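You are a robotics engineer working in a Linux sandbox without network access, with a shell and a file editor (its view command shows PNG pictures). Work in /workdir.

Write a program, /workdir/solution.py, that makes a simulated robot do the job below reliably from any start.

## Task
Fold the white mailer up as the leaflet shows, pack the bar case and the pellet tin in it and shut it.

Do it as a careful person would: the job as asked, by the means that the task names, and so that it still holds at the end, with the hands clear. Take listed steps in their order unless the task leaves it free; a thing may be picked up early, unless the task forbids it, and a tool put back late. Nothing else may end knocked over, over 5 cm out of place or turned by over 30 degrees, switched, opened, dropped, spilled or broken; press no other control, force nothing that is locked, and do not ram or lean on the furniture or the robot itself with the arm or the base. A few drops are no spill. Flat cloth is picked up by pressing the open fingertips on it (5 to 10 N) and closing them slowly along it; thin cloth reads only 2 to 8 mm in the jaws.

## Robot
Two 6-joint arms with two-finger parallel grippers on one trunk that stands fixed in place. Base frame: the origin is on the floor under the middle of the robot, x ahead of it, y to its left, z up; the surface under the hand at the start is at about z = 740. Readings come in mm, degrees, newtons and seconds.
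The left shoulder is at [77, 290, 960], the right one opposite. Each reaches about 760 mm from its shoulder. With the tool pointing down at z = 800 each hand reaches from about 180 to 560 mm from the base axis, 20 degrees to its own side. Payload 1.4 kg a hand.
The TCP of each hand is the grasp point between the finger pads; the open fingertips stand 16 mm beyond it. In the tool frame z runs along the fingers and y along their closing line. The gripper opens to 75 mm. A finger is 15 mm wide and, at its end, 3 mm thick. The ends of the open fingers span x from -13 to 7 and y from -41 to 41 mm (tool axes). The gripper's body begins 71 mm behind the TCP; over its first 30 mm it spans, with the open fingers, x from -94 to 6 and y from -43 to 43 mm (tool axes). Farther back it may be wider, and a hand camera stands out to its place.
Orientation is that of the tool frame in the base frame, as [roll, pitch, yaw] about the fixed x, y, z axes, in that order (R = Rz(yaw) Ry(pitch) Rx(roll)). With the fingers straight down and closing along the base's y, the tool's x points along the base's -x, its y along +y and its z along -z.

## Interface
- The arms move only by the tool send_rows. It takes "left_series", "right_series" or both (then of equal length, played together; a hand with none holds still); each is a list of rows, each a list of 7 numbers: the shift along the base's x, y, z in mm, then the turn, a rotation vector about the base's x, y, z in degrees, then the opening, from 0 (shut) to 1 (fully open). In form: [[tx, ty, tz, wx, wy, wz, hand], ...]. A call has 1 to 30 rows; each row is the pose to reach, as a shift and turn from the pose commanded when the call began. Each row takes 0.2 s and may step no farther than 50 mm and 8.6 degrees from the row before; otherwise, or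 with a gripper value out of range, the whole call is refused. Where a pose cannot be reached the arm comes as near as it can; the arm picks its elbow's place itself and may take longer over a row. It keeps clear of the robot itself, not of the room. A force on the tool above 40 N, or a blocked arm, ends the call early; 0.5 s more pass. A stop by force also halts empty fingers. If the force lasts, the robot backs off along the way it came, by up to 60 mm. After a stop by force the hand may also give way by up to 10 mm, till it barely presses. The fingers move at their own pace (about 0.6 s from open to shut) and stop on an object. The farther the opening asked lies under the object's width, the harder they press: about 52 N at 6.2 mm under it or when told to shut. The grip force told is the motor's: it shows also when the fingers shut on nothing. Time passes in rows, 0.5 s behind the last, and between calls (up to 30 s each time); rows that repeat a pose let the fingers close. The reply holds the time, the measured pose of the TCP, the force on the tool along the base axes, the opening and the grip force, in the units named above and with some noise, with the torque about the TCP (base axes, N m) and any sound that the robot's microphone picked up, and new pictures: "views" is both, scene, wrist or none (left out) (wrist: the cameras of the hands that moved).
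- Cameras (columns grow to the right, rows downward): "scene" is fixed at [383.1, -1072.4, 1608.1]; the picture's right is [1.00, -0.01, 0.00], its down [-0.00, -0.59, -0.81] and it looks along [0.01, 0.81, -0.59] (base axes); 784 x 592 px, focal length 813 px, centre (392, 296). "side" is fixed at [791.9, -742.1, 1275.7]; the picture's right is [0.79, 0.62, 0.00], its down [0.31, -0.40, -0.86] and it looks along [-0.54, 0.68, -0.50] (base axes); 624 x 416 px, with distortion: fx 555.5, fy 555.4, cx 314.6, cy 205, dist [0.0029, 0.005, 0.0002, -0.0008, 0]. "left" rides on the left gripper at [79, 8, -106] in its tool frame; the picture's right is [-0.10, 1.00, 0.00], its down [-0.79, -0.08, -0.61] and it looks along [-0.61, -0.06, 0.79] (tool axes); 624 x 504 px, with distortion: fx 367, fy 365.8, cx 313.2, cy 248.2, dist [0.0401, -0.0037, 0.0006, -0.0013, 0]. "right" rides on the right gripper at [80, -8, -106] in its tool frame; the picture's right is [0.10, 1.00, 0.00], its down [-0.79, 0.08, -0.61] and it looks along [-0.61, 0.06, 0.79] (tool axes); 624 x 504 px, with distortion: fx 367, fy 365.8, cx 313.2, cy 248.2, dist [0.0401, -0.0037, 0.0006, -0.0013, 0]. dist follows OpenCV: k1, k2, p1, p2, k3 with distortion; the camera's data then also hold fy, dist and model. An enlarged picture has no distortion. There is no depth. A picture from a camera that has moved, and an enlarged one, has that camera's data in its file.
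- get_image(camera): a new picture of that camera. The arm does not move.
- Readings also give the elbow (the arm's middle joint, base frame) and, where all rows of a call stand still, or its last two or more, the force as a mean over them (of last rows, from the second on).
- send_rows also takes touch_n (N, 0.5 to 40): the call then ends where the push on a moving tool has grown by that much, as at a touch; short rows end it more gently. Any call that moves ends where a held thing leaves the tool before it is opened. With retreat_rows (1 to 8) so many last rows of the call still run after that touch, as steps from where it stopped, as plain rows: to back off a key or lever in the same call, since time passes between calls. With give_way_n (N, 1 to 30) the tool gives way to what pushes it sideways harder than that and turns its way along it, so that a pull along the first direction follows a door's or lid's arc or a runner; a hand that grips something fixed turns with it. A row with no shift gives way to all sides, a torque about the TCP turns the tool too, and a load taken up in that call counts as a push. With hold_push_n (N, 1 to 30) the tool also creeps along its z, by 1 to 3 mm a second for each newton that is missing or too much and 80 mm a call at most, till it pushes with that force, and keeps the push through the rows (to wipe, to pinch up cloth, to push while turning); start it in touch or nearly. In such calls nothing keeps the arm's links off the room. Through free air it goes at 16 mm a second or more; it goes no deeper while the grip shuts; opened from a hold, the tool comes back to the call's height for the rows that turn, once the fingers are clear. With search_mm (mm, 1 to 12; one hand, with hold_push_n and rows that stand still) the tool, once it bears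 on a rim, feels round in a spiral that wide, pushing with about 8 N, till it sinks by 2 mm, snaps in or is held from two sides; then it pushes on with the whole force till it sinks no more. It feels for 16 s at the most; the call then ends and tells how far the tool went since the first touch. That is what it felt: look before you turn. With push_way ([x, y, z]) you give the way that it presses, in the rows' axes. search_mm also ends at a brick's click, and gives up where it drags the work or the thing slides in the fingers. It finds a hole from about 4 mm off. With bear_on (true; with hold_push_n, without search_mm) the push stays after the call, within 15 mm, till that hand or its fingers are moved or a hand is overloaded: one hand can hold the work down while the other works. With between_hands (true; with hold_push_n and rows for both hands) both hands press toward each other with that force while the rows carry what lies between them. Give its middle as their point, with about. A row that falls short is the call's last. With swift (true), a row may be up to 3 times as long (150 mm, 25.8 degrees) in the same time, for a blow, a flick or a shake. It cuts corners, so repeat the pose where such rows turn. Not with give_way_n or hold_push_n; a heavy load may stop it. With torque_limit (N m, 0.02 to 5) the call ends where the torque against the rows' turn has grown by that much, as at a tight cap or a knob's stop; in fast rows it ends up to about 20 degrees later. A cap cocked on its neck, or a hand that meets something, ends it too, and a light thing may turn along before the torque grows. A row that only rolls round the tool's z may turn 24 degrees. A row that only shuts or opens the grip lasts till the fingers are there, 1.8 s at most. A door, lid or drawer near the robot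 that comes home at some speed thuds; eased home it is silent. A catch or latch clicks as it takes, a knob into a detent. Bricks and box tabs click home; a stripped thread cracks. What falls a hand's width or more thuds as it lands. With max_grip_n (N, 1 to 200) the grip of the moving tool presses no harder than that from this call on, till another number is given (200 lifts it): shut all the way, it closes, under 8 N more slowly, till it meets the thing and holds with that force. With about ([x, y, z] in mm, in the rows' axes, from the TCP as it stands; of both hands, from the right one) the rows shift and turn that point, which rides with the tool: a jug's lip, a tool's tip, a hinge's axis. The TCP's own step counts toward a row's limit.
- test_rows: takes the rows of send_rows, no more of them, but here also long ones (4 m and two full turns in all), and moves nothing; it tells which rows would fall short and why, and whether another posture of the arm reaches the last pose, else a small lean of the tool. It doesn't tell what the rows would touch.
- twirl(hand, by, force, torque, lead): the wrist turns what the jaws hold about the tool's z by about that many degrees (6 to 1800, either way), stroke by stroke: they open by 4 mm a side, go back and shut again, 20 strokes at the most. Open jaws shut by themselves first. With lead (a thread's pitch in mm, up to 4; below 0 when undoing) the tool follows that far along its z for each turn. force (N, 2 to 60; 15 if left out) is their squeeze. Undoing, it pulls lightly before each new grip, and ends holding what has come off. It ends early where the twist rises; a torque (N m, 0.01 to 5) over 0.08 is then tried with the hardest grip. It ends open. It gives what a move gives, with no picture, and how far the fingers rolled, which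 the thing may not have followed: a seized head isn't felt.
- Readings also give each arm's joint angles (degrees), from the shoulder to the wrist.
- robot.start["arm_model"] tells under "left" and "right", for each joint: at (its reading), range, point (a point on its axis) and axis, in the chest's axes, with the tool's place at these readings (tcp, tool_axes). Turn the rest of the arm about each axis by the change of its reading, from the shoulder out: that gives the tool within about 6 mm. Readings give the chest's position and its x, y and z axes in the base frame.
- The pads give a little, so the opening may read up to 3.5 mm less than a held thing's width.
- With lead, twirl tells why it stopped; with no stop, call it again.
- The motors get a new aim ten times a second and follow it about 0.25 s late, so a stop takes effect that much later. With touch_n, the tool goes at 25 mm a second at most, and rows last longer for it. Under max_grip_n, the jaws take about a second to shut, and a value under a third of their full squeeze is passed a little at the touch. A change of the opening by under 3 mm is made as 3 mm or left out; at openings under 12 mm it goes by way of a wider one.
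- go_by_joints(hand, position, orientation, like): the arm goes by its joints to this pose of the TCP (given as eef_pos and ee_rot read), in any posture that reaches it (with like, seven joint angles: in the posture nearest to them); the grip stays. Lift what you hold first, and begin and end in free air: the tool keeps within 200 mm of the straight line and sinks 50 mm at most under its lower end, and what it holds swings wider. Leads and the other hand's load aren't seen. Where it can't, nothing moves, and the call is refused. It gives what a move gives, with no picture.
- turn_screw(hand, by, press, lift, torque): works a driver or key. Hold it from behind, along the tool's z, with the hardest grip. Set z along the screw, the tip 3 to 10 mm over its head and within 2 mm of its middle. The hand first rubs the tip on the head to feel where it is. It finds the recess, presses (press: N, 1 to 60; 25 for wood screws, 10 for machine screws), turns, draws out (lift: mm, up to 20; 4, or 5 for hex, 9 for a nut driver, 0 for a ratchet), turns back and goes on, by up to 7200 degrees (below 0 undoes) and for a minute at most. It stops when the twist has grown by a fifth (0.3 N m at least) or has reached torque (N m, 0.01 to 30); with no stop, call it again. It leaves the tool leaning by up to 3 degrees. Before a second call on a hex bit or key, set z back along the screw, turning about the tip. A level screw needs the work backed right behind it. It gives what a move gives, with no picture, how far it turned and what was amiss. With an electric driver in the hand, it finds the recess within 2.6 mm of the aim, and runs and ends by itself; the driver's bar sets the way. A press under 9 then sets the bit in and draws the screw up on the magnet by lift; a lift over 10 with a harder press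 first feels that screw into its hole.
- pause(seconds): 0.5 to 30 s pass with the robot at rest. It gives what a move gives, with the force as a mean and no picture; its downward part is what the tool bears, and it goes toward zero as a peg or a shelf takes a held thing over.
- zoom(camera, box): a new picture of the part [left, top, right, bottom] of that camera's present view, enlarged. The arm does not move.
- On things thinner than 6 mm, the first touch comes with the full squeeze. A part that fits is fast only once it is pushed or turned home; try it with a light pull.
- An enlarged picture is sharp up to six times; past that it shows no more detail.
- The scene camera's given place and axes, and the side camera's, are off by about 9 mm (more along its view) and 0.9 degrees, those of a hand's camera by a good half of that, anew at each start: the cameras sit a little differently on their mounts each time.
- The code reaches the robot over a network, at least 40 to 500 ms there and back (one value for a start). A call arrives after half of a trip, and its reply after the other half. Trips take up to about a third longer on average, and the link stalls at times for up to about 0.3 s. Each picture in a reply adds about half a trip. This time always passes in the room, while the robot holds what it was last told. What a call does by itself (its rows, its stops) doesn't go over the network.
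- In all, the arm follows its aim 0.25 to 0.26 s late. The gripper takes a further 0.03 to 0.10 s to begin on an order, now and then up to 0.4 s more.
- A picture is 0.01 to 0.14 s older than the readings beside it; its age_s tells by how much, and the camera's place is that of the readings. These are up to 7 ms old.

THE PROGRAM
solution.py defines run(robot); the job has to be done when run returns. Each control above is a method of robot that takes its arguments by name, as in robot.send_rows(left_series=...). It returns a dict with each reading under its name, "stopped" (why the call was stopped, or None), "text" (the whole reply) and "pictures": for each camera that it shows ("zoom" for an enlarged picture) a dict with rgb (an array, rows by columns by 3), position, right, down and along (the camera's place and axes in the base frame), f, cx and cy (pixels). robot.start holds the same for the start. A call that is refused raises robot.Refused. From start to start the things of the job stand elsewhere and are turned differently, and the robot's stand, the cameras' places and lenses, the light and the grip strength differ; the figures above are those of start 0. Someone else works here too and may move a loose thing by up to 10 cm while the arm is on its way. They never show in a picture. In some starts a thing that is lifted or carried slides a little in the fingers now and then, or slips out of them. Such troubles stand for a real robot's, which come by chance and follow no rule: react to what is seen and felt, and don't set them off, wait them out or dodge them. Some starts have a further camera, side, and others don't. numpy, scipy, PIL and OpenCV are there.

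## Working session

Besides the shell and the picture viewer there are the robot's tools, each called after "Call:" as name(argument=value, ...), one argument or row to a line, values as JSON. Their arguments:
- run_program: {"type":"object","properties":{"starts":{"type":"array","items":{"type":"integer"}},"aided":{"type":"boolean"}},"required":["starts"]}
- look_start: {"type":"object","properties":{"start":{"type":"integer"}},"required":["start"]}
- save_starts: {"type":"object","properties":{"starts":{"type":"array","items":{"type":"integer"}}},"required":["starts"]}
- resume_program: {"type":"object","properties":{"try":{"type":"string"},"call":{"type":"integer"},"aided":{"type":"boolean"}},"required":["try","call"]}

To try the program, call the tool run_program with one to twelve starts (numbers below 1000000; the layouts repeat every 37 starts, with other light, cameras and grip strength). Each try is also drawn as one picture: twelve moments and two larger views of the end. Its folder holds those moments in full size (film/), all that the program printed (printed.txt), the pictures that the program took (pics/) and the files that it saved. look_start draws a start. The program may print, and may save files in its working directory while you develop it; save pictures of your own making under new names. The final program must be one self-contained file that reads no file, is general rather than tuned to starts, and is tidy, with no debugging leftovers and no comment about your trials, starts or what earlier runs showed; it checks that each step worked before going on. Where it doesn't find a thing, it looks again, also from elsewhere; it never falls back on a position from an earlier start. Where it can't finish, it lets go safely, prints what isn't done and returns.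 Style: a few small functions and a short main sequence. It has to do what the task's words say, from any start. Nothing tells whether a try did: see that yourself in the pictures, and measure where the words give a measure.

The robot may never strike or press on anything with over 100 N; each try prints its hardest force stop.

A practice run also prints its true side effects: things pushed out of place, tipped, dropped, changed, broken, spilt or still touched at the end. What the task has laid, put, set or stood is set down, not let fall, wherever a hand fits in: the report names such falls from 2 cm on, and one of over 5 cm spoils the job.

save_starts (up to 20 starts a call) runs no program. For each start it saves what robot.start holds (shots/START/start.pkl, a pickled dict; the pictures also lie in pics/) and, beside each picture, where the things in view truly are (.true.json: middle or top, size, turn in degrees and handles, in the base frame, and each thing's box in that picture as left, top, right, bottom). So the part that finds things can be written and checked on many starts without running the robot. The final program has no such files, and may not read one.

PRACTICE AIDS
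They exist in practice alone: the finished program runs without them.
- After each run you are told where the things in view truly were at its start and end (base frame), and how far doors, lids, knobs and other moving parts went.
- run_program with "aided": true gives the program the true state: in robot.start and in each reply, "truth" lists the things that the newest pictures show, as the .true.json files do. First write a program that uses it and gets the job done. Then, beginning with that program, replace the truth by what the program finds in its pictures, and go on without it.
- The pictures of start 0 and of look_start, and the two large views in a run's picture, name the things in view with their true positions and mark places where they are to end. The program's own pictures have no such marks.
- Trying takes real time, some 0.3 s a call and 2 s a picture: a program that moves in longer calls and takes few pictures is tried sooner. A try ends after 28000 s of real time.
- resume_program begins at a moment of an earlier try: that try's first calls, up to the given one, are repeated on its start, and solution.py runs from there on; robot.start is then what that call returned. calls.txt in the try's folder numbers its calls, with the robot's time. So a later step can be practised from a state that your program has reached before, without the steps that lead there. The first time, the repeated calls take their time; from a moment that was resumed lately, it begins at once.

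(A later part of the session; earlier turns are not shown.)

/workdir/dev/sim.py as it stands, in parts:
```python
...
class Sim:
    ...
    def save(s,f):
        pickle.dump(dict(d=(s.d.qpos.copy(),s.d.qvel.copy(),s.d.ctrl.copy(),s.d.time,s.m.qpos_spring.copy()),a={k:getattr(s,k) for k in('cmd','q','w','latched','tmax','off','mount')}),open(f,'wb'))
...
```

```bash
cd /workdir/dev; sed -n 1,270p steps.py
```

```text
# ---------------------------------------------------------------- folding

class Crease:
    """A crease through point; out is the way that its flap lies before folding, toward the way that it folds."""

    def __init__(self, point, out, toward=UP):
        self.point, self.out, self.toward = point, out, toward
        self.axis = np.cross(out, toward)

    def along(self, angle):
        return cos(angle) * self.out + sin(angle) * self.toward

    def at(self, angle, radius):
        return self.point + radius * self.along(angle)

    def angle_of(self, point):
        return (np.degrees(np.arctan2((point - self.point) @ self.toward, (point - self.point) @ self.out)) + 90) % 360 - 90

    def hand(self, angle):
        """Tool axes with the fingers along the flap at this angle, pointing at the crease, and the camera toward the robot."""
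        x, z = -np.sign(self.axis[0]) * self.axis, -self.along(angle)
        return np.column_stack([x, np.cross(z, x), z])

    @property
    def outer_finger(self):
        return 1 if self.hand(90)[:, 1] @ self.out > 0 else -1

    def push(self, angle, radius, axes, force, width=0, finger=0):
        """A fingertip on the flap's outer face, pushing square to it."""
        normal = self.along(angle + 90)
        return Aim(self.at(angle, radius) - 3 * normal, axes, width, force * normal, finger)


def hands_for(rig, crease):
    """The hand on the flap's side, which works it, and the other one, which holds."""
    return rig.arms if crease.out[1] > 0 else rig.arms[::-1]


def carry_edge(rig, arm, crease, length, thrust, lift, top):
    """Nothing fits under a flat flap: a finger, set down by its edge, pushes against it and takes it up by friction."""
    height = arm.tip(arm.aim.finger)[2] - crease.point[2]
    edge = lambda angle, force: arm.aim._replace(point=crease.at(angle, length) + height * UP, force=force)
    rig.move(arm, edge(0, -crease.out - 3 * UP), edge(0, -thrust * crease.out - 3 * UP), step=10)
    status(rig, 'pushed')
    arc = lambda a: edge(a, -thrust * crease.along(a) + lift * min(1, a / 15) * crease.along(a + 90))
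    rig.move(arm, *map(arc, np.linspace(0, top, 7)[1:]), step=12)
    status(rig, 'carried')
    rig.move(arm, edge(top, NONE), shifted(edge(top, NONE), 20 * crease.along(top)), step=20)


def sweep_over(rig, arm, crease, radius, most, pauses):
    """Pushes a wall over as far as it goes, the harder the more it lags, so that it springs back to nearly upright."""
    push = lambda a, force: crease.push(a, radius, crease.hand(np.interp(a, (50, 110, 150), (32, 44, 52))), force)
    angle, force = 10, 4
    while force < 12 and angle < 140:
        goal = min(angle + 26, 155)
        rig.move(arm, *[push(a, force) for a in np.linspace(angle, goal, 4)[1:]], step=12)
        angle = crease.angle_of(arm.tip())
        force += max(-1, (goal - angle - 3) / 4)
    status(rig, f'swept {angle:.0f} {force:.1f}')
    rig.move(arm, push(148, 12), push(153, most), step=12)
    for _ in range(pauses):
        rig.robot.pause(seconds=28)
    status(rig, 'held')
    rig.move(arm, *[push(a, max(0, a - 90) / 20) for a in np.linspace(angle, 60, 5)], step=20)


def crack_lid(rig):
    box = rig.box
    lid = Crease(box.at(0, 115, HALF_CARD), box.y)
    worker, holder = hands_for(rig, lid)
    aims = {worker: Aim(box.at(0, 286), lid.hand(73), 75, -3 * UP, lid.outer_finger), holder: Aim(box.at(0, 20, 3), lid.hand(115), 0, -20 * UP)}
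    rig.swing(*[(arm, raised(aim, 50)) for arm, aim in aims.items()])
    press(rig, aims)
    carry_edge(rig, worker, lid, 160, 9, 1.4, 52)
    rig.together({holder: [raised(holder.aim, z) for z in (2, 60)], worker: [raised(worker.aim, z) for z in (10, 20)]})
    status(rig, 'gap')


def fold_front(rig):
    """Presses on the raised lid, so that the blank tips up and a finger gets under the front wall, and sweeps that over."""
    box = rig.box
    if box.folds['lid'] < 8:
        crack_lid(rig)
    front = Crease(box.at(35 * np.sign(box.x[0]), -54, HALF_CARD), -box.y)
    worker, holder = hands_for(rig, front)
    tip, before = Aim(box.at(0, 165, 3), front.hand(95), 0, -5 * UP), Aim(front.at(2, 85), front.hand(32))
    rig.swing((worker, raised(before, 50)), (holder, raised(tip, 90)))
    press(rig, {holder: tip, worker: before}, 50)
    status(rig, 'tipped')
    rig.move(worker, before._replace(point=front.at(4, 42)), step=15)
    hold = Aim(box.at(0, 22, 3), front.hand(122), 0, -20 * UP)
    rig.move(holder, raised(tip, 2), raised(tip, 70), raised(hold, 60))
    status(rig, 'dropped')
    press(rig, {holder: hold})
    status(rig, 'held')
    sweep_over(rig, worker, front, 49, 14, 1)
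    draw_off(rig, holder, worker)
    status(rig, 'front free')


def fold_back(rig):
    box = rig.box
    back = Crease(box.at(0, 54, HALF_CARD), box.y)
    worker, holder = hands_for(rig, back)
    lid = Crease(box.at(0, 115, HALF_CARD), box.y)
    hold, before = Aim(box.at(0, -19, 3), back.hand(106), 0, -20 * UP), Aim(lid.at(2, 180), lid.hand(32))
    rig.swing((worker, raised(before, 70)), (holder, raised(hold, 90)))
    press(rig, {holder: hold, worker: before})
    rig.move(worker, *[lid.push(a, r, before.axes, a / 70) for a, r in ((4, 140), (25, 130), (50, 120), (72, 110))], step=25)
    status(rig, 'lid up')
    rig.move(worker, *[lid.push(a, r, before.axes, 1.5) for a, r in ((72, 60), (70, 25))], back.push(10, 58, before.axes, 2), step=20)
    status(rig, 'under')
    sweep_over(rig, worker, back, 52, 15, 2)
    rig.together({worker: [shifted(worker.aim, 60 * box.y - 25 * UP), Aim(box.at(0, 290, 15), before.axes)], holder: [raised(hold, 2), raised(hold, 110)]})
    rig.move(worker, raised(worker.aim, 150), step=45)
    status(rig, 'back free')


def carry_box(rig, arm, goal):
    """Takes the box by its front wall and slides it to this x, y and yaw."""
    start, folds = rig.belief.values[:3], rig.belief.values[3:]
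    goal = goal + (0, 0, 360 * round((start[2] - goal[2]) / 360))
    camera = min(-1, 1, key=lambda way: way * (rig.box.x + Mailer(np.r_[goal, folds]).x) @ vec(1, -arm.side, 0))
    places = [Mailer(np.r_[start + s * (goal - start), folds]) for s in np.linspace(0, 1, 5)]
    path = [Aim(box.on('front wall', 0, -82), tool(camera * box.x, camera * box.x, 20), 0) for box in places]
    grip = within_reach(arm, path[0]._replace(width=50), raised(path[0], 80))[0]
    path = [aim._replace(axes=turn(UP, box.yaw - start[2]) @ grip.axes) for aim, box in zip(path, places)]
    above = within_reach(arm, shifted(grip, 30 * rig.box.y + 215 * UP))[0]
    rig.swing(*[(each, above if each is arm else rest_aim(each)) for each in rig.arms])
    rig.move(arm, raised(grip, 80), raised(grip, 20), grip, step=40)
    rig.move(arm, path[0], hold=4, max_grip_n=20)
    status(rig, 'gripped')
    rig.move(arm, *[raised(aim, 3) for aim in path], path[-1], step=20)
    rig.belief.values[:3] = goal
    status(rig, 'carried')
    rig.move(arm, path[-1]._replace(width=50), hold=1, max_grip_n=200)
    lift_off(rig, arm, by=110)


def face_box(rig):
    """Turns the box till its front is toward the robot."""
    carry_box(rig, rig.left if rig.box.y[1] > 0 else rig.right, vec(rig.station, 0, -90))


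def faced(slack, skew):
    return lambda rig: abs(rig.box.centre[:2] - (rig.station + 5, 0)).max() < slack and rig.box.y[0] > cos(skew)


def outward(box, arm):
    return -arm.side * box.x


def hold_base(rig, arm, force):
    out = outward(rig.box, arm)
    return Aim(rig.box.at(0, 3, 3) + 35 * out, turn(rig.box.x, 9) @ tool(out, out, 23), 0, -force * UP)


def ear_path(box, arm, wall, last):
    """The fingertips' way round an ear's crease. The springy wall gives way, first inward and then outward."""
    out, path, first = outward(box, arm), [], min(0, box.folds[f'{arm.name} {wall.split()[0]} ear'])
    for angle, radius, force in (first - 28, 72, 0), (first - 38, 39, 0), (first, 39, 1), *((a, 39, 2) for a in range(20, 140, 26)), (150, 39, last):
        bent = box.folded({wall: box.folds[wall] + np.interp(angle, (-50, 0, 50, 150), (0, 12, 10, -10))})
        ear = Crease(bent.on(wall, -95 * arm.side, 68 * PANELS[wall][2][1]), out, bent.frames[wall][0][:, 2])
        aim = ear.push(angle, radius, tool(-out - 0.2 * box.y, out, 32), force)
        path.append(aim._replace(point=vec(*aim.point[:2], max(aim.point[2], TABLE + 10))))
    return path


def fold_ears(rig, worker, holder):
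    """Pushes the two ears on the worker's side round, far into the box."""
    box, hold = rig.box, hold_base(rig, holder, 11)
    out, paths = outward(box, worker), [ear_path(box, worker, wall + ' wall', last) for wall, last in (('front', 3.3), ('back', 4.5)) if box.folds[f'{worker.name} {wall} ear'] < 72]
    clear = lambda aim: shifted(aim, (170 - (aim.point - box.centre) @ out) * out + 3 * UP)
    rig.swing((holder, raised(hold, 110)), (worker, raised(clear(paths[0][0]), 50)))
    press(rig, {holder: hold})
    for path in paths:
        rig.move(worker, clear(path[0]), *path[:2])
        rig.move(worker, *path[2:], step=12)
        status(rig, 'ear')
        rig.move(worker, *[shifted(aim, NONE) for aim in path[-2:3:-1]], clear(path[4]))
    draw_off(rig, holder, worker, by=100)


def right_back_wall(rig, arm):
    """Nudges the back wall upright, by the lid's wing, so that its ear goes under the side wall's top."""
    box, out = rig.box, outward(rig.box, arm)
    behind = lambda angle, beside: Aim(box.folded({'back wall': angle}).on('lid', -beside * arm.side, 165, -4), tool(-out, out, 55))
    rig.swing((arm, behind(60, 260)))
    rig.move(arm, behind(60, 100), *[behind(a, 100)._replace(force=-box.y) for a in (72, 84, 96)], step=40)
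    status(rig, 'righted')
    rig.move(arm, behind(86, 100), behind(76, 110), step=10)
    rig.move(arm, behind(70, 260), step=45)


def side_creases(box, arm):
    """The creases at the foot and at the top of the upright side wall."""
    return [Crease(box.at(-98.2 * arm.side, y, HALF_CARD + z), outward(box, arm)) for y, z in ((-15, 0), (-5, 61))]


def side_hand(crease, angle, back=20):
    """The hand at a side wall, leant toward the robot."""
    return turn((0, -1, 0), back) @ crease.hand(angle)


def grip_front(rig, holder, worker, waiting):
    """One hand takes the box by its front wall and holds that upright, while the other goes to wait at this aim."""
    box, out = rig.box.folded({'front wall': 86}), outward(rig.box, holder)
    grip = Aim(box.on('front wall', -40 * holder.side, -85), turn(box.x, 4) @ tool(out, out, 25), 50)
    rig.swing((holder, raised(grip, 80)), (worker, raised(waiting, 50)))
    rig.together({holder: [raised(grip, 20), grip], worker: [raised(waiting, 20), waiting]})
    rig.move(holder, grip._replace(width=0), hold=4, max_grip_n=30)
    if not 1 < holder.width < 7:
        raise Failed('the front wall was missed')
    return holder.aim


def hold_down(rig, holder, grip):
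    """Presses the box onto the table by its front wall. It slides a little with the hand."""
    rig.move(holder, grip, grip._replace(force=-12 * UP), step=10)
    rig.belief.values[:2] += (holder.tip() - grip.point) @ rig.box.x * rig.box.x[:2]


def raise_side(rig, worker, holder):
    """Lifts the box by its front wall, to get a finger under the side wall, and pushes that upright."""
    foot, _ = side_creases(rig.box, worker)
    before = Aim(foot.at(2, 150), foot.hand(35))
    grip = grip_front(rig, holder, worker, before)
    rig.move(holder, raised(grip, 28), step=10)
    rig.move(worker, before._replace(point=foot.at(2, 105)), step=20)
    hold_down(rig, holder, grip)
    status(rig, 'under')
    foot, _ = side_creases(rig.box, worker)
    radius = 105 if rig.box.folds[worker.name + ' outer wall'] < 25 else 80
    lift = lambda *angles: [foot.push(a, radius, side_hand(foot, 35 + a / 4, a / 5), 1.4, 0, -foot.outer_finger) for a in angles]
    if rig.box.folds[holder.name + ' outer wall'] < 80:
        rig.move(worker, *lift(15, 30, 45, 20), before._replace(point=foot.at(8, 170)))
        right_back_wall(rig, worker)
        rig.swing((worker, raised(before, 20)))
        rig.move(worker, raised(before, 4), before._replace(point=foot.at(5, 105)))
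        status(rig, 'under')
    rig.move(worker, *lift(15, 30, 50, 70, 88), step=20)
    status(rig, 'up')


def straddle_side(rig, worker, holder):
    """Pushes a rolled side wall that has sprung back upright with one finger, and its inner wall down with the other."""
    def push(angle, radius, hand, width, force):
        foot, _ = side_creases(rig.box, worker)
        return foot.push(angle, radius, side_hand(foot, hand), force, width, foot.outer_finger)
    start = rig.box.folds[worker.name + ' outer wall']
    waiting = raised(push(start - 20, 75, 40, 75, 0), 50)
    hold_down(rig, holder, grip_front(rig, holder, worker, waiting))
    if rig.box.folds[holder.name + ' outer wall'] < 80:
        right_back_wall(rig, worker)
        rig.swing((worker, waiting))
    rig.move(worker, push(start - 20, 70, 40, 75, 0), push(start - 15, 52, 40, 75, 0), push(start, 48, 40, 75, 2), step=15)
    status(rig, 'straddled')
    rig.move(worker, push(70, 48, 48, 70, 3), push(88, 48, 58, 58, 4), push(90, 44, 72, 48, 3), push(90, 34, 82, 44, 2), push(90, 26, 90, 42, 0), step=10)
    status(rig, 'up')


def roll_side(rig, worker):
    """One finger rolls the inner wall over the ears and down, while the other keeps the outer wall upright."""
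    _, top = side_creases(rig.box, worker)
    inner = -top.outer_finger
    push = lambda angle, radius, hand, force, width=0: top.push(angle, radius, side_hand(top, hand), force, width, inner)
```

```bash
cd /workdir/dev; sed -n 270,520p steps.py
```

```text
    def braced(angle, radius, hand, force):
        aim = push(angle, radius, hand, force)
        return aim._replace(width=(top.point - aim.point) @ top.out / sin(hand), force=aim.force - 4 * top.out)
    rig.move(worker, push(95, 36, 52, 2, 10), push(110, 32, 48, 4, 25), push(135, 30, 44, 5, 55), step=15)
    rig.move(worker, *[braced(*stage) for stage in ((155, 30, 44, 5), (175, 30, 54, 5.5), (195, 33, 66, 5.5), (210, 37, 78, 5), (225, 42, 88, 4))], step=10)
    status(rig, 'over')
    if worker.tip(inner)[2] > TABLE + 50:
        raise Failed('the inner wall does not go down')


def latch_side(rig, arm):
    """Pinches the double wall and drags it down, till its tabs click into their slots."""
    _, top = side_creases(rig.box, arm)
    pinch, clicks = Aim(top.point - 5 * top.out - 39 * UP, side_hand(top, 90), 0, -2 * UP), rig.clicks
    rig.move(arm, pinch._replace(width=45), pinch._replace(width=25), hold=1)
    for grip, drag in (14, 24), (8, 22), (20, 27):
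        rig.move(arm, pinch, hold=5, max_grip_n=200)
        status(rig, 'pinched')
        rig.move(arm, pinch, hold=2, max_grip_n=grip)
        rig.move(arm, pinch._replace(force=-drag * UP), hold=2, step=20)
        status(rig, 'dragged')
        rig.move(arm, raised(pinch, -8), raised(pinch, -8)._replace(width=22), hold=1)
        if rig.clicks > clicks:
            break
        rig.move(arm, raised(pinch, 0)._replace(width=22))
    rig.move(arm, raised(pinch, -8)._replace(width=45))
    status(rig, 'opened')


def fold_side(rig, worker, holder):
    """Raises a side wall, rolls it over the ears and pinches it till its tabs are in."""
    outer, top, inner = (rig.box.folds[f'{worker.name} {part}'] for part in SIDE_PARTS)
    if outer > 30 and top + inner > 60:
        straddle_side(rig, worker, holder)
    else:
        raise_side(rig, worker, holder)
        roll_side(rig, worker)
    latch_side(rig, worker)
    draw_off(rig, worker, by=100)
    rig.move(holder, raised(holder.aim, 0), raised(holder.aim, 0)._replace(width=30), hold=1, max_grip_n=200)
    draw_off(rig, holder, by=100)


# ---------------------------------------------------------------- packing and shutting

def regrip(rig, arm, item, camera, place):
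    """Takes up the item where it lies in the box."""
    camera = turn(UP, place[2]) @ camera
    aim = Aim(rig.box.at(*place[:2], 7), tool(camera, camera, 15), item.width + 14)
    rig.swing((arm, raised(aim, 110)))
    rig.move(arm, raised(aim, 30), aim._replace(force=-UP), step=15)
    if not grip_item(rig, arm, item):
        raise Failed('the fingers missed it')
    rig.move(arm, raised(arm.aim, 24), step=8)


def fetch(rig, arm, item, camera, x, y):
    """Brings the item to above this place in the box; gives the aim that sets it down there."""
    box, inside = rig.box, match_packed(rig.views, item, rig.box)
    rig.felt.discard(item.name + ' set down')
    rig.swing(*[(each, rest_aim(each)) for each in rig.arms])
    if inside is None:
        pick_up(rig, arm, item, rig.parked[item.name])
    else:
        regrip(rig, arm, item, camera, inside)
    grasp = arm.aim
    axes = turn(UP, np.degrees(np.arctan2(*camera[1::-1]) - np.arctan2(*grasp.axes[1::-1, 0]))) @ grasp.axes
    aim = Aim(box.at(x, y, 7), axes, 0)
    if inside is None:
        beside = shifted(aim, 200 * outward(box, arm))
        rig.move(arm, raised(grasp, 13), step=7)
        rig.swing((arm, raised(beside, 12)))
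        rig.move(arm, raised(beside, 78), raised(aim, 78))
    status(rig, 'fetched')
    return aim


def pack_case(rig, arm):
    set_down(rig, arm, CASE, fetch(rig, arm, CASE, outward(rig.box, arm), 0, 9), 54)
    rig.felt.add(CASE.name + ' set down')
    status(rig, 'laid')
    draw_off(rig, arm, by=110)


def shove_case(rig, arm):
    """Shoves the case up to the back wall, by opening the fingers between it and the front wall."""
    box, out = rig.box, outward(rig.box, arm)
    shove = Aim(box.at(0, -32, 8), tool(out, out, 15))
    rig.swing((arm, raised(shove, 110)), (rig.right, rest_aim(rig.right)))
    rig.move(arm, raised(shove, 25), shove, step=20)
    status(rig, 'before')
    rig.move(arm, shifted(shove, 16 * box.y)._replace(width=43), hold=1, step=5)
    status(rig, 'shoved')
    rig.move(arm, shifted(shove, 10 * box.y)._replace(width=20))
    draw_off(rig, arm, by=110)


def pack_tin(rig, arm):
    """Lowers the tin along the front wall, and slides it up to the case, so that it leaves room for the tuck flap."""
    box = rig.box
    aim = fetch(rig, arm, TIN, -box.y, 0, -16)
    front, back = shifted(aim, -12 * box.y), shifted(aim, 2 * box.y)
    rig.move(arm, raised(aim, 24), raised(front, 24), raised(front, 8), raised(back, 3), step=12)
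    status(rig, 'in')
    set_down(rig, arm, TIN, back, 66)
    rig.felt.add(TIN.name + ' set down')
    status(rig, 'laid')
    draw_off(rig, arm, by=110)


def hand_beside(up, out, lean, camera):
    """Tool axes in the plane of a panel, leant from up toward out, with the camera inward (1) or outward (-1)."""
    x, z = camera * (sin(lean) * up - cos(lean) * out), -cos(lean) * up - sin(lean) * out
    return np.column_stack([x, np.cross(z, x), z])


def hold_floor(rig, arm):
    """Presses the packed box down, beside the tin."""
    box, out = rig.box, outward(rig.box, arm)
    return Aim(box.at(0, -7, 3) + 45 * out, turn(box.x, 19) @ tool(out, out, 25), 0, -11 * UP)


def fold_tuck(rig, worker, holder):
    """Grips the tuck flap from the side and rolls it over, while the lid is bent back to keep the hand within its range."""
    box, out, hold = rig.box, outward(rig.box, worker), hold_floor(rig, holder)

    def grip(angle, lid):
        bent = box.folded({'lid': lid + 90 - box.folds['back wall']})
        tuck = Crease(bent.on('lid', -35 * worker.side, 219.5), *bent.frames['lid'][0].T[1:])
        return Aim(tuck.at(angle, 25), hand_beside(tuck.along(angle), out, 68, -1))
    path = [grip(angle, -15 - 0.3 * angle) for angle in np.linspace(box.folds['tuck flap'], 108, 7)]
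    first, last = path[0]._replace(point=box.on('tuck flap', -35 * worker.side, 245), width=65), path[-2]._replace(width=40)
    beside, first = within_reach(worker, shifted(first, 75 * out), first)
    rig.swing((holder, raised(hold, 130)), (worker, beside))
    press(rig, {holder: hold})
    rig.move(worker, first, path[0]._replace(width=30), step=20)
    rig.move(worker, path[0], hold=3, max_grip_n=30)
    status(rig, 'gripped')
    rig.move(worker, *path, hold=2, step=15)
    status(rig, 'rolled')
    rig.move(worker, path[-2], last, shifted(last, 75 * out), step=20, max_grip_n=200)
    status(rig, 'let go')
    draw_off(rig, holder, worker, by=90)


def fold_wing(rig, worker, holder):
    """Grips a wing and rolls it forward; then pushes it on with one finger, the other behind the lid, and pinches it flat."""
    box, out, hold = rig.box, outward(rig.box, worker), hold_floor(rig, holder)
    rest = box.folds['lid'] + box.folds['back wall'] - 90
    upright = max(rest, -12)

    def wing_at(lid):
        bent = box.folded({'lid': lid + 90 - box.folds['back wall']})
        up, inward = bent.frames['lid'][0].T[1:]
        return Crease(bent.on('lid', -86.8 * worker.side, 170), out, inward), up

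    def grip(angle, lid, width=0):
        wing, up = wing_at(lid)
        return Aim(wing.at(angle, 24), hand_beside(up, wing.along(angle), 58, -1), width)

    def push(angle, lid, force, width):
        wing, up = wing_at(lid)
        axes = hand_beside(up, out, 50, 1)
        return within_reach(worker, wing.push(angle, 36, axes, force, width, np.sign(axes[:, 1] @ wing.toward)))[0]
    first = grip(box.folds[worker.name + ' lid wing'], upright, 60)._replace(point=grip(box.folds[worker.name + ' lid wing'], rest).point)
    rig.swing((holder, raised(hold, 130)), (worker, within_reach(worker, backed(first, 70))[0]))
    press(rig, {holder: hold})
    path = [grip(angle, upright) for angle in np.linspace(box.folds[worker.name + ' lid wing'], 90, 6)]
    rig.move(worker, *within_reach(worker, first), path[0]._replace(width=30), step=20)
    rig.move(worker, path[0], hold=3, max_grip_n=30)
    status(rig, 'gripped')
    rig.move(worker, *path, step=15)
    status(rig, 'rolled')
    rig.move(worker, grip(65, upright), grip(45, upright), grip(40, upright, 45), backed(grip(40, upright, 45), 70), step=25, max_grip_n=200)
    status(rig, 'let go')
    path = [push(*stage) for stage in ((20, rest, 0, 20), (50, rest + 3, 1, 35), (75, rest + 5, 2, 55), (100, rest + 3, 3, 55),
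                                       (125, (rest + upright) / 2, 3, 45), (150, upright, 2, 28))]
    rig.swing((worker, within_reach(worker, shifted(path[0], 55 * out))[0]))
    rig.move(worker, *path, step=12)
    rig.move(worker, push(176, upright, 0, 0), hold=4, max_grip_n=20)
    rig.robot.pause(seconds=6)
    status(rig, 'pinched')
    last = push(85, upright, 0, 75)
    rig.move(worker, push(150, upright, 0, 35), push(120, upright, 0, 65), last, *within_reach(worker, backed(last, 50)), step=25, max_grip_n=200)
    status(rig, 'let go')
    draw_off(rig, holder, by=110)


def lid_hand(box, arm, pitch):
    """The hand over the lid, with its fingers one behind the other; gives its axes and its front finger."""
    out = outward(box, arm)
    axes = turn(box.x, pitch) @ tool(out, out, 25)
    return axes, -np.sign(axes[:, 1] @ box.y)


def on_lid(box, arm, lid, pitch, force):
    axes, front = lid_hand(box, arm, pitch)
    return Aim(box.folded({'back wall': 90, 'lid': lid}).on('lid', 0, 175, -3), axes, 54, -force * UP, -front)


def astride(box, arm, lid, tuck, force):
    """One fingertip on the tuck flap and the other on the lid, as far as the hand can be turned that way."""
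    bent = box.folded({'back wall': 90, 'lid': lid, 'tuck flap': tuck})
    point = bent.on('tuck flap', 0, 262.5, -4)
    gap = bent.on('lid', 0, 179.5, -4) - point
    axes, front = lid_hand(box, arm, max(-6, np.degrees(np.arctan2(gap[2], gap @ box.y))))
    return within_reach(arm, Aim(point + 2 * UP, axes, min(75, np.linalg.norm(gap) - 3), force * box.y - min(2, 1 + force) * UP, front))[0]


def check_lid(rig, arm, slack):
    status(rig, 'lid')
    error = arm.tip(arm.aim.finger) - arm.aim.point
    if max(error[2], error @ rig.box.y) > slack:
        raise Failed('the lid does not come down')


def tuck_in(rig, worker, holder):
    """Draws the lid half down by the tuck flap, pinches flap and lid together, and lowers the flap in behind the front
    wall, while the other hand backs the box."""
    box, out, start = rig.box, outward(rig.box, holder), rig.box.folds['lid']
    backing = lambda gap, force: Aim(box.at(4, 58 + gap, 42), turn(box.x, -24) @ tool(out, out, 50), 0, -force * box.y)
    aside = within_reach(holder, shifted(backing(20, 0), 90 * UP + 190 * out))[0]
    first = astride(box, worker, start, box.folds['tuck flap'], 0)._replace(point=box.on('tuck flap', 0, 262.5, -5) + 2 * UP, force=NONE)
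    rig.swing((worker, within_reach(worker, raised(first, 35))[0]), (holder, aside))
    rig.move(worker, first, *[astride(box, worker, lid, tuck, 0) for lid, tuck in ((-5, 54), (10, 59), (25, 66), (38, 74)) if lid > start], step=12)
    check_lid(rig, worker, 14)
    rig.move(holder, shifted(backing(15, 0), 130 * out), backing(15, 0), backing(0, 0), step=25)
    for lid, tuck, force in (41, 85, 1.5), (42, 98, 2), (44, 112, 3), (46, 124, 4), (55, 124, 4), (66, 122, 4):
        rig.together({worker: [astride(box, worker, max(lid, start - 6), tuck, force)], holder: [backing(0, force)]}, step=8, max_grip_n=10)
        check_lid(rig, worker, 18)
    rig.together({worker: [on_lid(box, worker, 74, 16, 5), on_lid(box, worker, 83, 4, 9)], holder: [backing(0, 2), backing(15, 0)]}, step=8, max_grip_n=200)
    rig.move(holder, shifted(backing(15, 0), 130 * out), aside)


def shut_lid(rig, worker, holder):
    """Tucks the flap in and presses the lid home."""
    if rig.box.folds['lid'] < 75:
        tuck_in(rig, worker, holder)
    else:
        rig.swing((worker, raised(on_lid(rig.box, worker, 83, 0, 0), 40)))
    rig.move(worker, on_lid(rig.box, worker, 92, -6, 15), step=8)
    rig.robot.pause(seconds=20)
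    check_lid(rig, worker, 14)
    rig.felt.add('lid home')
    draw_off(rig, worker)
```

```bash
cd /workdir/dev; cat pg.py; sed -n 1,200p rt.py; ls ../runs/034_start36 ../runs/034_start36/film; cat lg.py
```

```text
import pickle,json,glob
exec(''.join(open(f).read() for f in('core.py','model.py','see.py','moves.py','steps.py','job.py')))
class Rb:
    start=pickle.load(open('/workdir/shots/24/start.pkl','rb'))
    def test_rows(s,**k): return dict(text='')
rig=Rig(Rb())
def show(arm,item,p):
    a=plan_grasp(rig,arm,item,vec(*p))
    if a is None: return 'NONE'
    cam=level(a.axes[:,0]); return f"{np.degrees(np.arctan2(cam[1],cam[0])):.0f}/{np.degrees(np.arcsin(-a.axes[:,2]@cam)):.0f}"
out=[]
for s in range(37):
    T=json.load(open(glob.glob(f'/workdir/shots/{s}/pics/*scene*.true.json')[0])); T=T if isinstance(T,list) else T.get('things',T); d={t['name']:t for t in T}
    out.append(f"{s}: "+' '.join(show(arm,it,(*d[it.name]['centre'][:2],d[it.name]['yaw'])) for arm,it in((rig.left,CASE),(rig.right,TIN))))
print(' | '.join(out))
for x in 190,210,230,250,270:
    print(x,'tin',[show(rig.right,TIN,(x,y,0)) for y in(-150,-300,-450)],'case',[show(rig.left,CASE,(x,300,a)) for a in(0,30,60,90,120,150)])
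for arm,p in (rig.left,vec(215,300,90)),(rig.left,vec(215,170,90)),(rig.right,vec(215,-420,90)):
    home=level(arm.pivots[0]-p); aim=Aim(vec(p[0],p[1],743)+42*home,tool(arm.side*np.cross(UP,home),-home,35)); print([arm.reaches(a) for a in(raised(aim,50),aim,shifted(aim,-150*home))],arm.solve(tcp_of(aim),aim.axes)[0].round())
"""rt.py <in state|x,y,yaw[,hinge=..]> <out state> 'steps' [view] : replica run"""
import sys,time
from sim import *
from sim import HINGES as SH
import sim
exec(''.join(open(f).read() for f in('core.py','model.py','see.py','moves.py','steps.py','job.py','debug.py','x.py')))
exec(open('devrun.py').read().split('class LogRobot')[0])
a=sys.argv
import re; a[3]=re.sub(r'(\d+)\.\.(\d+)',lambda m:';'.join(f'do(rig,{i})' for i in range(int(m[1]),int(m[2])+1)),a[3])
if ',' in a[1]:
    b,h=eval(f'(lambda *a,**k:(a,k))({a[1]})'); s=Sim(box=b,case=(380,480,100),tin=(380,-480),edge=min(b[0]-130,270),err=0.05,seed=1); s.set_hinges(**h); rig=Rig(s); rig.belief.values[:3]=b
    rig.belief.spread*=.01; rig.station=b[0]; rig.parked={CASE.name:vec(380,480,0),TIN.name:vec(380,-480,0)}
    for k,v in h.items(): rig.belief.values[3+HINGES.index(k.replace('_',' '))]=v
    rig.swing(*[(x,watch_aim(rig,x)) for x in rig.arms])
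else:
    s=Sim(edge=230,err=0.05,seed=1); s.load(f'/tmp/{a[1]}.sim'); rig=restore(s,open(f'/tmp/{a[1]}.rig','rb').read())
s.views=eval(a[4]) if len(a)>4 else [((-520,0,200),(0,0,60))]; L,R=rig.arms
try:
    for x in a[3].split(';'): eval(x.strip() if '(' in x else x.strip()+'(rig)')
except Failed as e: print('FAILED',e)
finally:
    s.snap('end'); s.film(4,n=16); s.save(f'/tmp/{a[2]}.sim'); open(f'/tmp/{a[2]}.rig','wb').write(dump(rig))
../runs/034_start36:
calls.txt
film
film.png
log.pkl
pics
printed.txt
solution.py
status.txt

../runs/034_start36/film:
00_0s.png
01_6s.png
02_17s.png
03_29s.png
04_41s.png
05_47s.png
06_55s.png
07_68s.png
08_83s.png
09_98s.png
10_112s.png
11_121s.png
"""lg.py try from to : readings of a try"""
import pickle,sys,numpy as np
L=pickle.load(open(f'/workdir/runs/{sys.argv[1]}/log.pkl','rb'))[0]
for n,k,r,c in L:
    if int(sys.argv[2])<=c<=int(sys.argv[3]) and n=='send_rows':
        print(c,*[f"{h[0]} {np.round(r[h+'_eef_pos'])} w{r[h+'_gripper_width']} g{r[h+'_grip_force']} F{np.round(r[h+'_ft_force'])}" for h in('left','right') if h+'_series' in k],{a:b for a,b in k.items() if 'series' not in a} or '')
```

View /workdir/runs/034_start36/film.png

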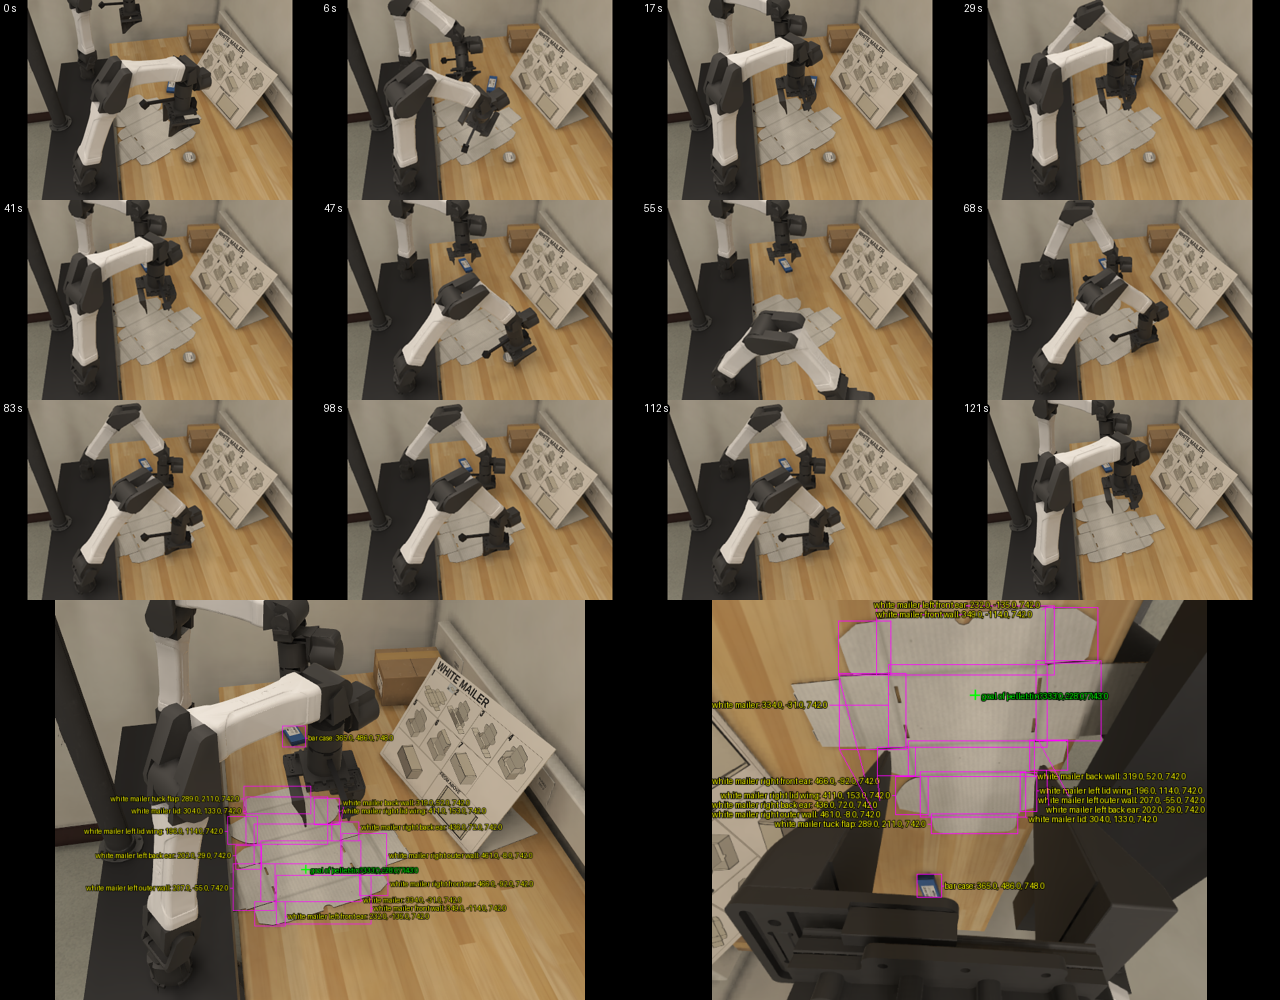

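```bash
cd /workdir/dev; python3 lg.py 034_start36 45 90; ls ../runs/034_start36/pics
```

```text
45 l [326. 225. 805.] w0.0 g38.6 F[ 2. -1. -1.] r [ 393. -130.  802.] w0.0 g38.2 F[-1.  0.  1.] 
46 l [326. 225. 756.] w0.0 g38.5 F[-1. -0.  5.] r [ 393. -130.  755.] w0.0 g38.8 F[1. 0. 6.] 
47 l [326. 217. 756.] w0.0 g38.1 F[-2.  4.  5.] r [ 391. -123.  755.] w0.0 g38.3 F[ 0. -4.  4.] 
48 l [393. 200. 757.] w0.0 g39.0 F[-2.  2.  3.] r [ 372. -124.  758.] w0.0 g37.9 F[ 4. -0.  4.] 
49 l [426. 249. 844.] w0.0 g39.2 F[1. 0. 0.] r [ 355. -184.  843.] w0.0 g38.7 F[1. 0. 0.] 
50 l [ 339.  164. 1008.] w75.0 g0.2 F[0. 0. 1.] r [ 348. -130. 1010.] w75.0 g0.1 F[-0. -1. -0.] 
53 l [374. 221. 804.] w0.0 g35.9 F[-0.  0.  0.] r [ 362. -139.  804.] w0.0 g38.8 F[-0. -0.  0.] 
54 l [374. 221. 756.] w0.0 g35.8 F[ 0. -1.  7.] r [ 363. -139.  755.] w0.0 g38.1 F[-1.  0.  6.] 
55 l [370. 202. 756.] w0.0 g35.4 F[-0.  0.  2.] r [ 362. -129.  755.] w0.0 g38.6 F[-1. -4.  5.] 
56 l [409. 193. 756.] w0.0 g35.3 F[-5.  2.  4.] r [ 360. -128.  757.] w0.0 g38.6 F[ 1. -1.  1.] 
57 l [426. 250. 843.] w0.0 g35.1 F[ 3. -1. -1.] r [ 357. -187.  843.] w0.0 g39.4 F[ 0.  0. -0.] 
58 l [ 339.  164. 1010.] w75.0 g0.1 F[ 0.  0. -0.] r [ 347. -131. 1012.] w74.3 g0.1 F[-0.  0. -1.] 
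61 l [383. 217. 805.] w0.0 g33.6 F[ 0.  1. -0.] r [ 354. -141.  804.] w0.0 g38.6 F[-0. -0.  0.] 
62 l [383. 217. 755.] w0.0 g33.5 F[ 0. -1.  6.] r [ 355. -142.  755.] w0.0 g38.7 F[-1.  0.  5.] 
63 l [381. 205. 755.] w0.0 g34.0 F[0. 4. 3.] r [ 354. -134.  755.] w0.0 g38.6 F[-2. -3.  4.] 
64 l [402. 196. 757.] w0.0 g33.5 F[-2.  0.  4.] r [ 354. -132.  756.] w0.0 g38.1 F[-0. -2.  2.] 
65 l [425. 249. 843.] w0.0 g33.9 F[ 3. -0.  1.] r [ 355. -185.  844.] w0.0 g38.8 F[ 2.  1. -1.] 
66 l [ 342.  164. 1008.] w75.0 g0.1 F[-0. -0.  1.] r [ 348. -131. 1013.] w75.0 g0.1 F[-1. -0. -0.] 
69 l [382. 219. 805.] w0.0 g38.9 F[-1. -0.  1.] r [ 353. -141.  805.] w0.0 g35.6 F[-0. -0.  1.] 
70 l [383. 218. 755.] w0.0 g38.3 F[ 0. -1.  6.] r [ 354. -141.  756.] w0.0 g36.0 F[2. 1. 6.] 
71 l [382. 204. 756.] w0.0 g38.8 F[-1.  3.  2.] r [ 353. -133.  755.] w0.0 g35.6 F[-1. -4.  4.] 
72 l [402. 196. 757.] w0.0 g38.6 F[-4.  0.  2.] r [ 354. -131.  756.] w0.0 g36.0 F[ 2. -2.  2.] 
73 l [426. 246. 843.] w0.0 g38.8 F[ 0.  0. -1.] r [ 355. -185.  844.] w0.0 g36.1 F[2. 1. 0.] 
74 l [ 338.  164. 1009.] w75.0 g0.1 F[ 0. -1.  0.] r [ 347. -131. 1012.] w74.8 g0.1 F[ 0. -0. -1.] 
000_left.json
000_left.png
000_right.json
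000_right.png
000_scene.json
000_scene.png
000_side.json
000_side.png
001_scene.json
001_scene.png
003_left.json
003_left.png
004_right.json
004_right.png
007_left.json
007_left.png
008_right.json
008_right.png
010_left.json
010_left.png
011_right.json
011_right.png
014_left.json
014_left.png
015_right.json
015_right.png
017_left.json
017_left.png
018_right.json
018_right.png
019_scene.json
019_scene.png
021_left.json
021_left.png
025_left.json
025_left.png
037_scene.json
037_scene.png
039_right.json
039_right.png
042_right.json
042_right.png
062_left.json
062_left.png
063_right.json
063_right.png
072_left.json
072_left.png
073_right.json
073_right.png
082_left.json
082_left.png
083_right.json
083_right.png
092_left.json
092_left.png
093_right.json
093_right.png
```

```bash
cd /workdir/dev; python3 -c "
from PIL import Image
d='/workdir/runs/034_start36/'
ims=[Image.open(d+p).convert('RGB') for p in ('pics/092_left.png','pics/093_right.png','pics/037_scene.png','film/11_121s.png')]
W=Image.new('RGB',(1248,1008))
for i,m in enumerate(ims): W.paste(m.resize((624,504)),(624*(i%2),504*(i//2)))
W.save('/tmp/a.png')"; grep -n -i "platform\|table\|edge" ../runs/034_start36/printed.txt | head
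```

```text
(no output)
```

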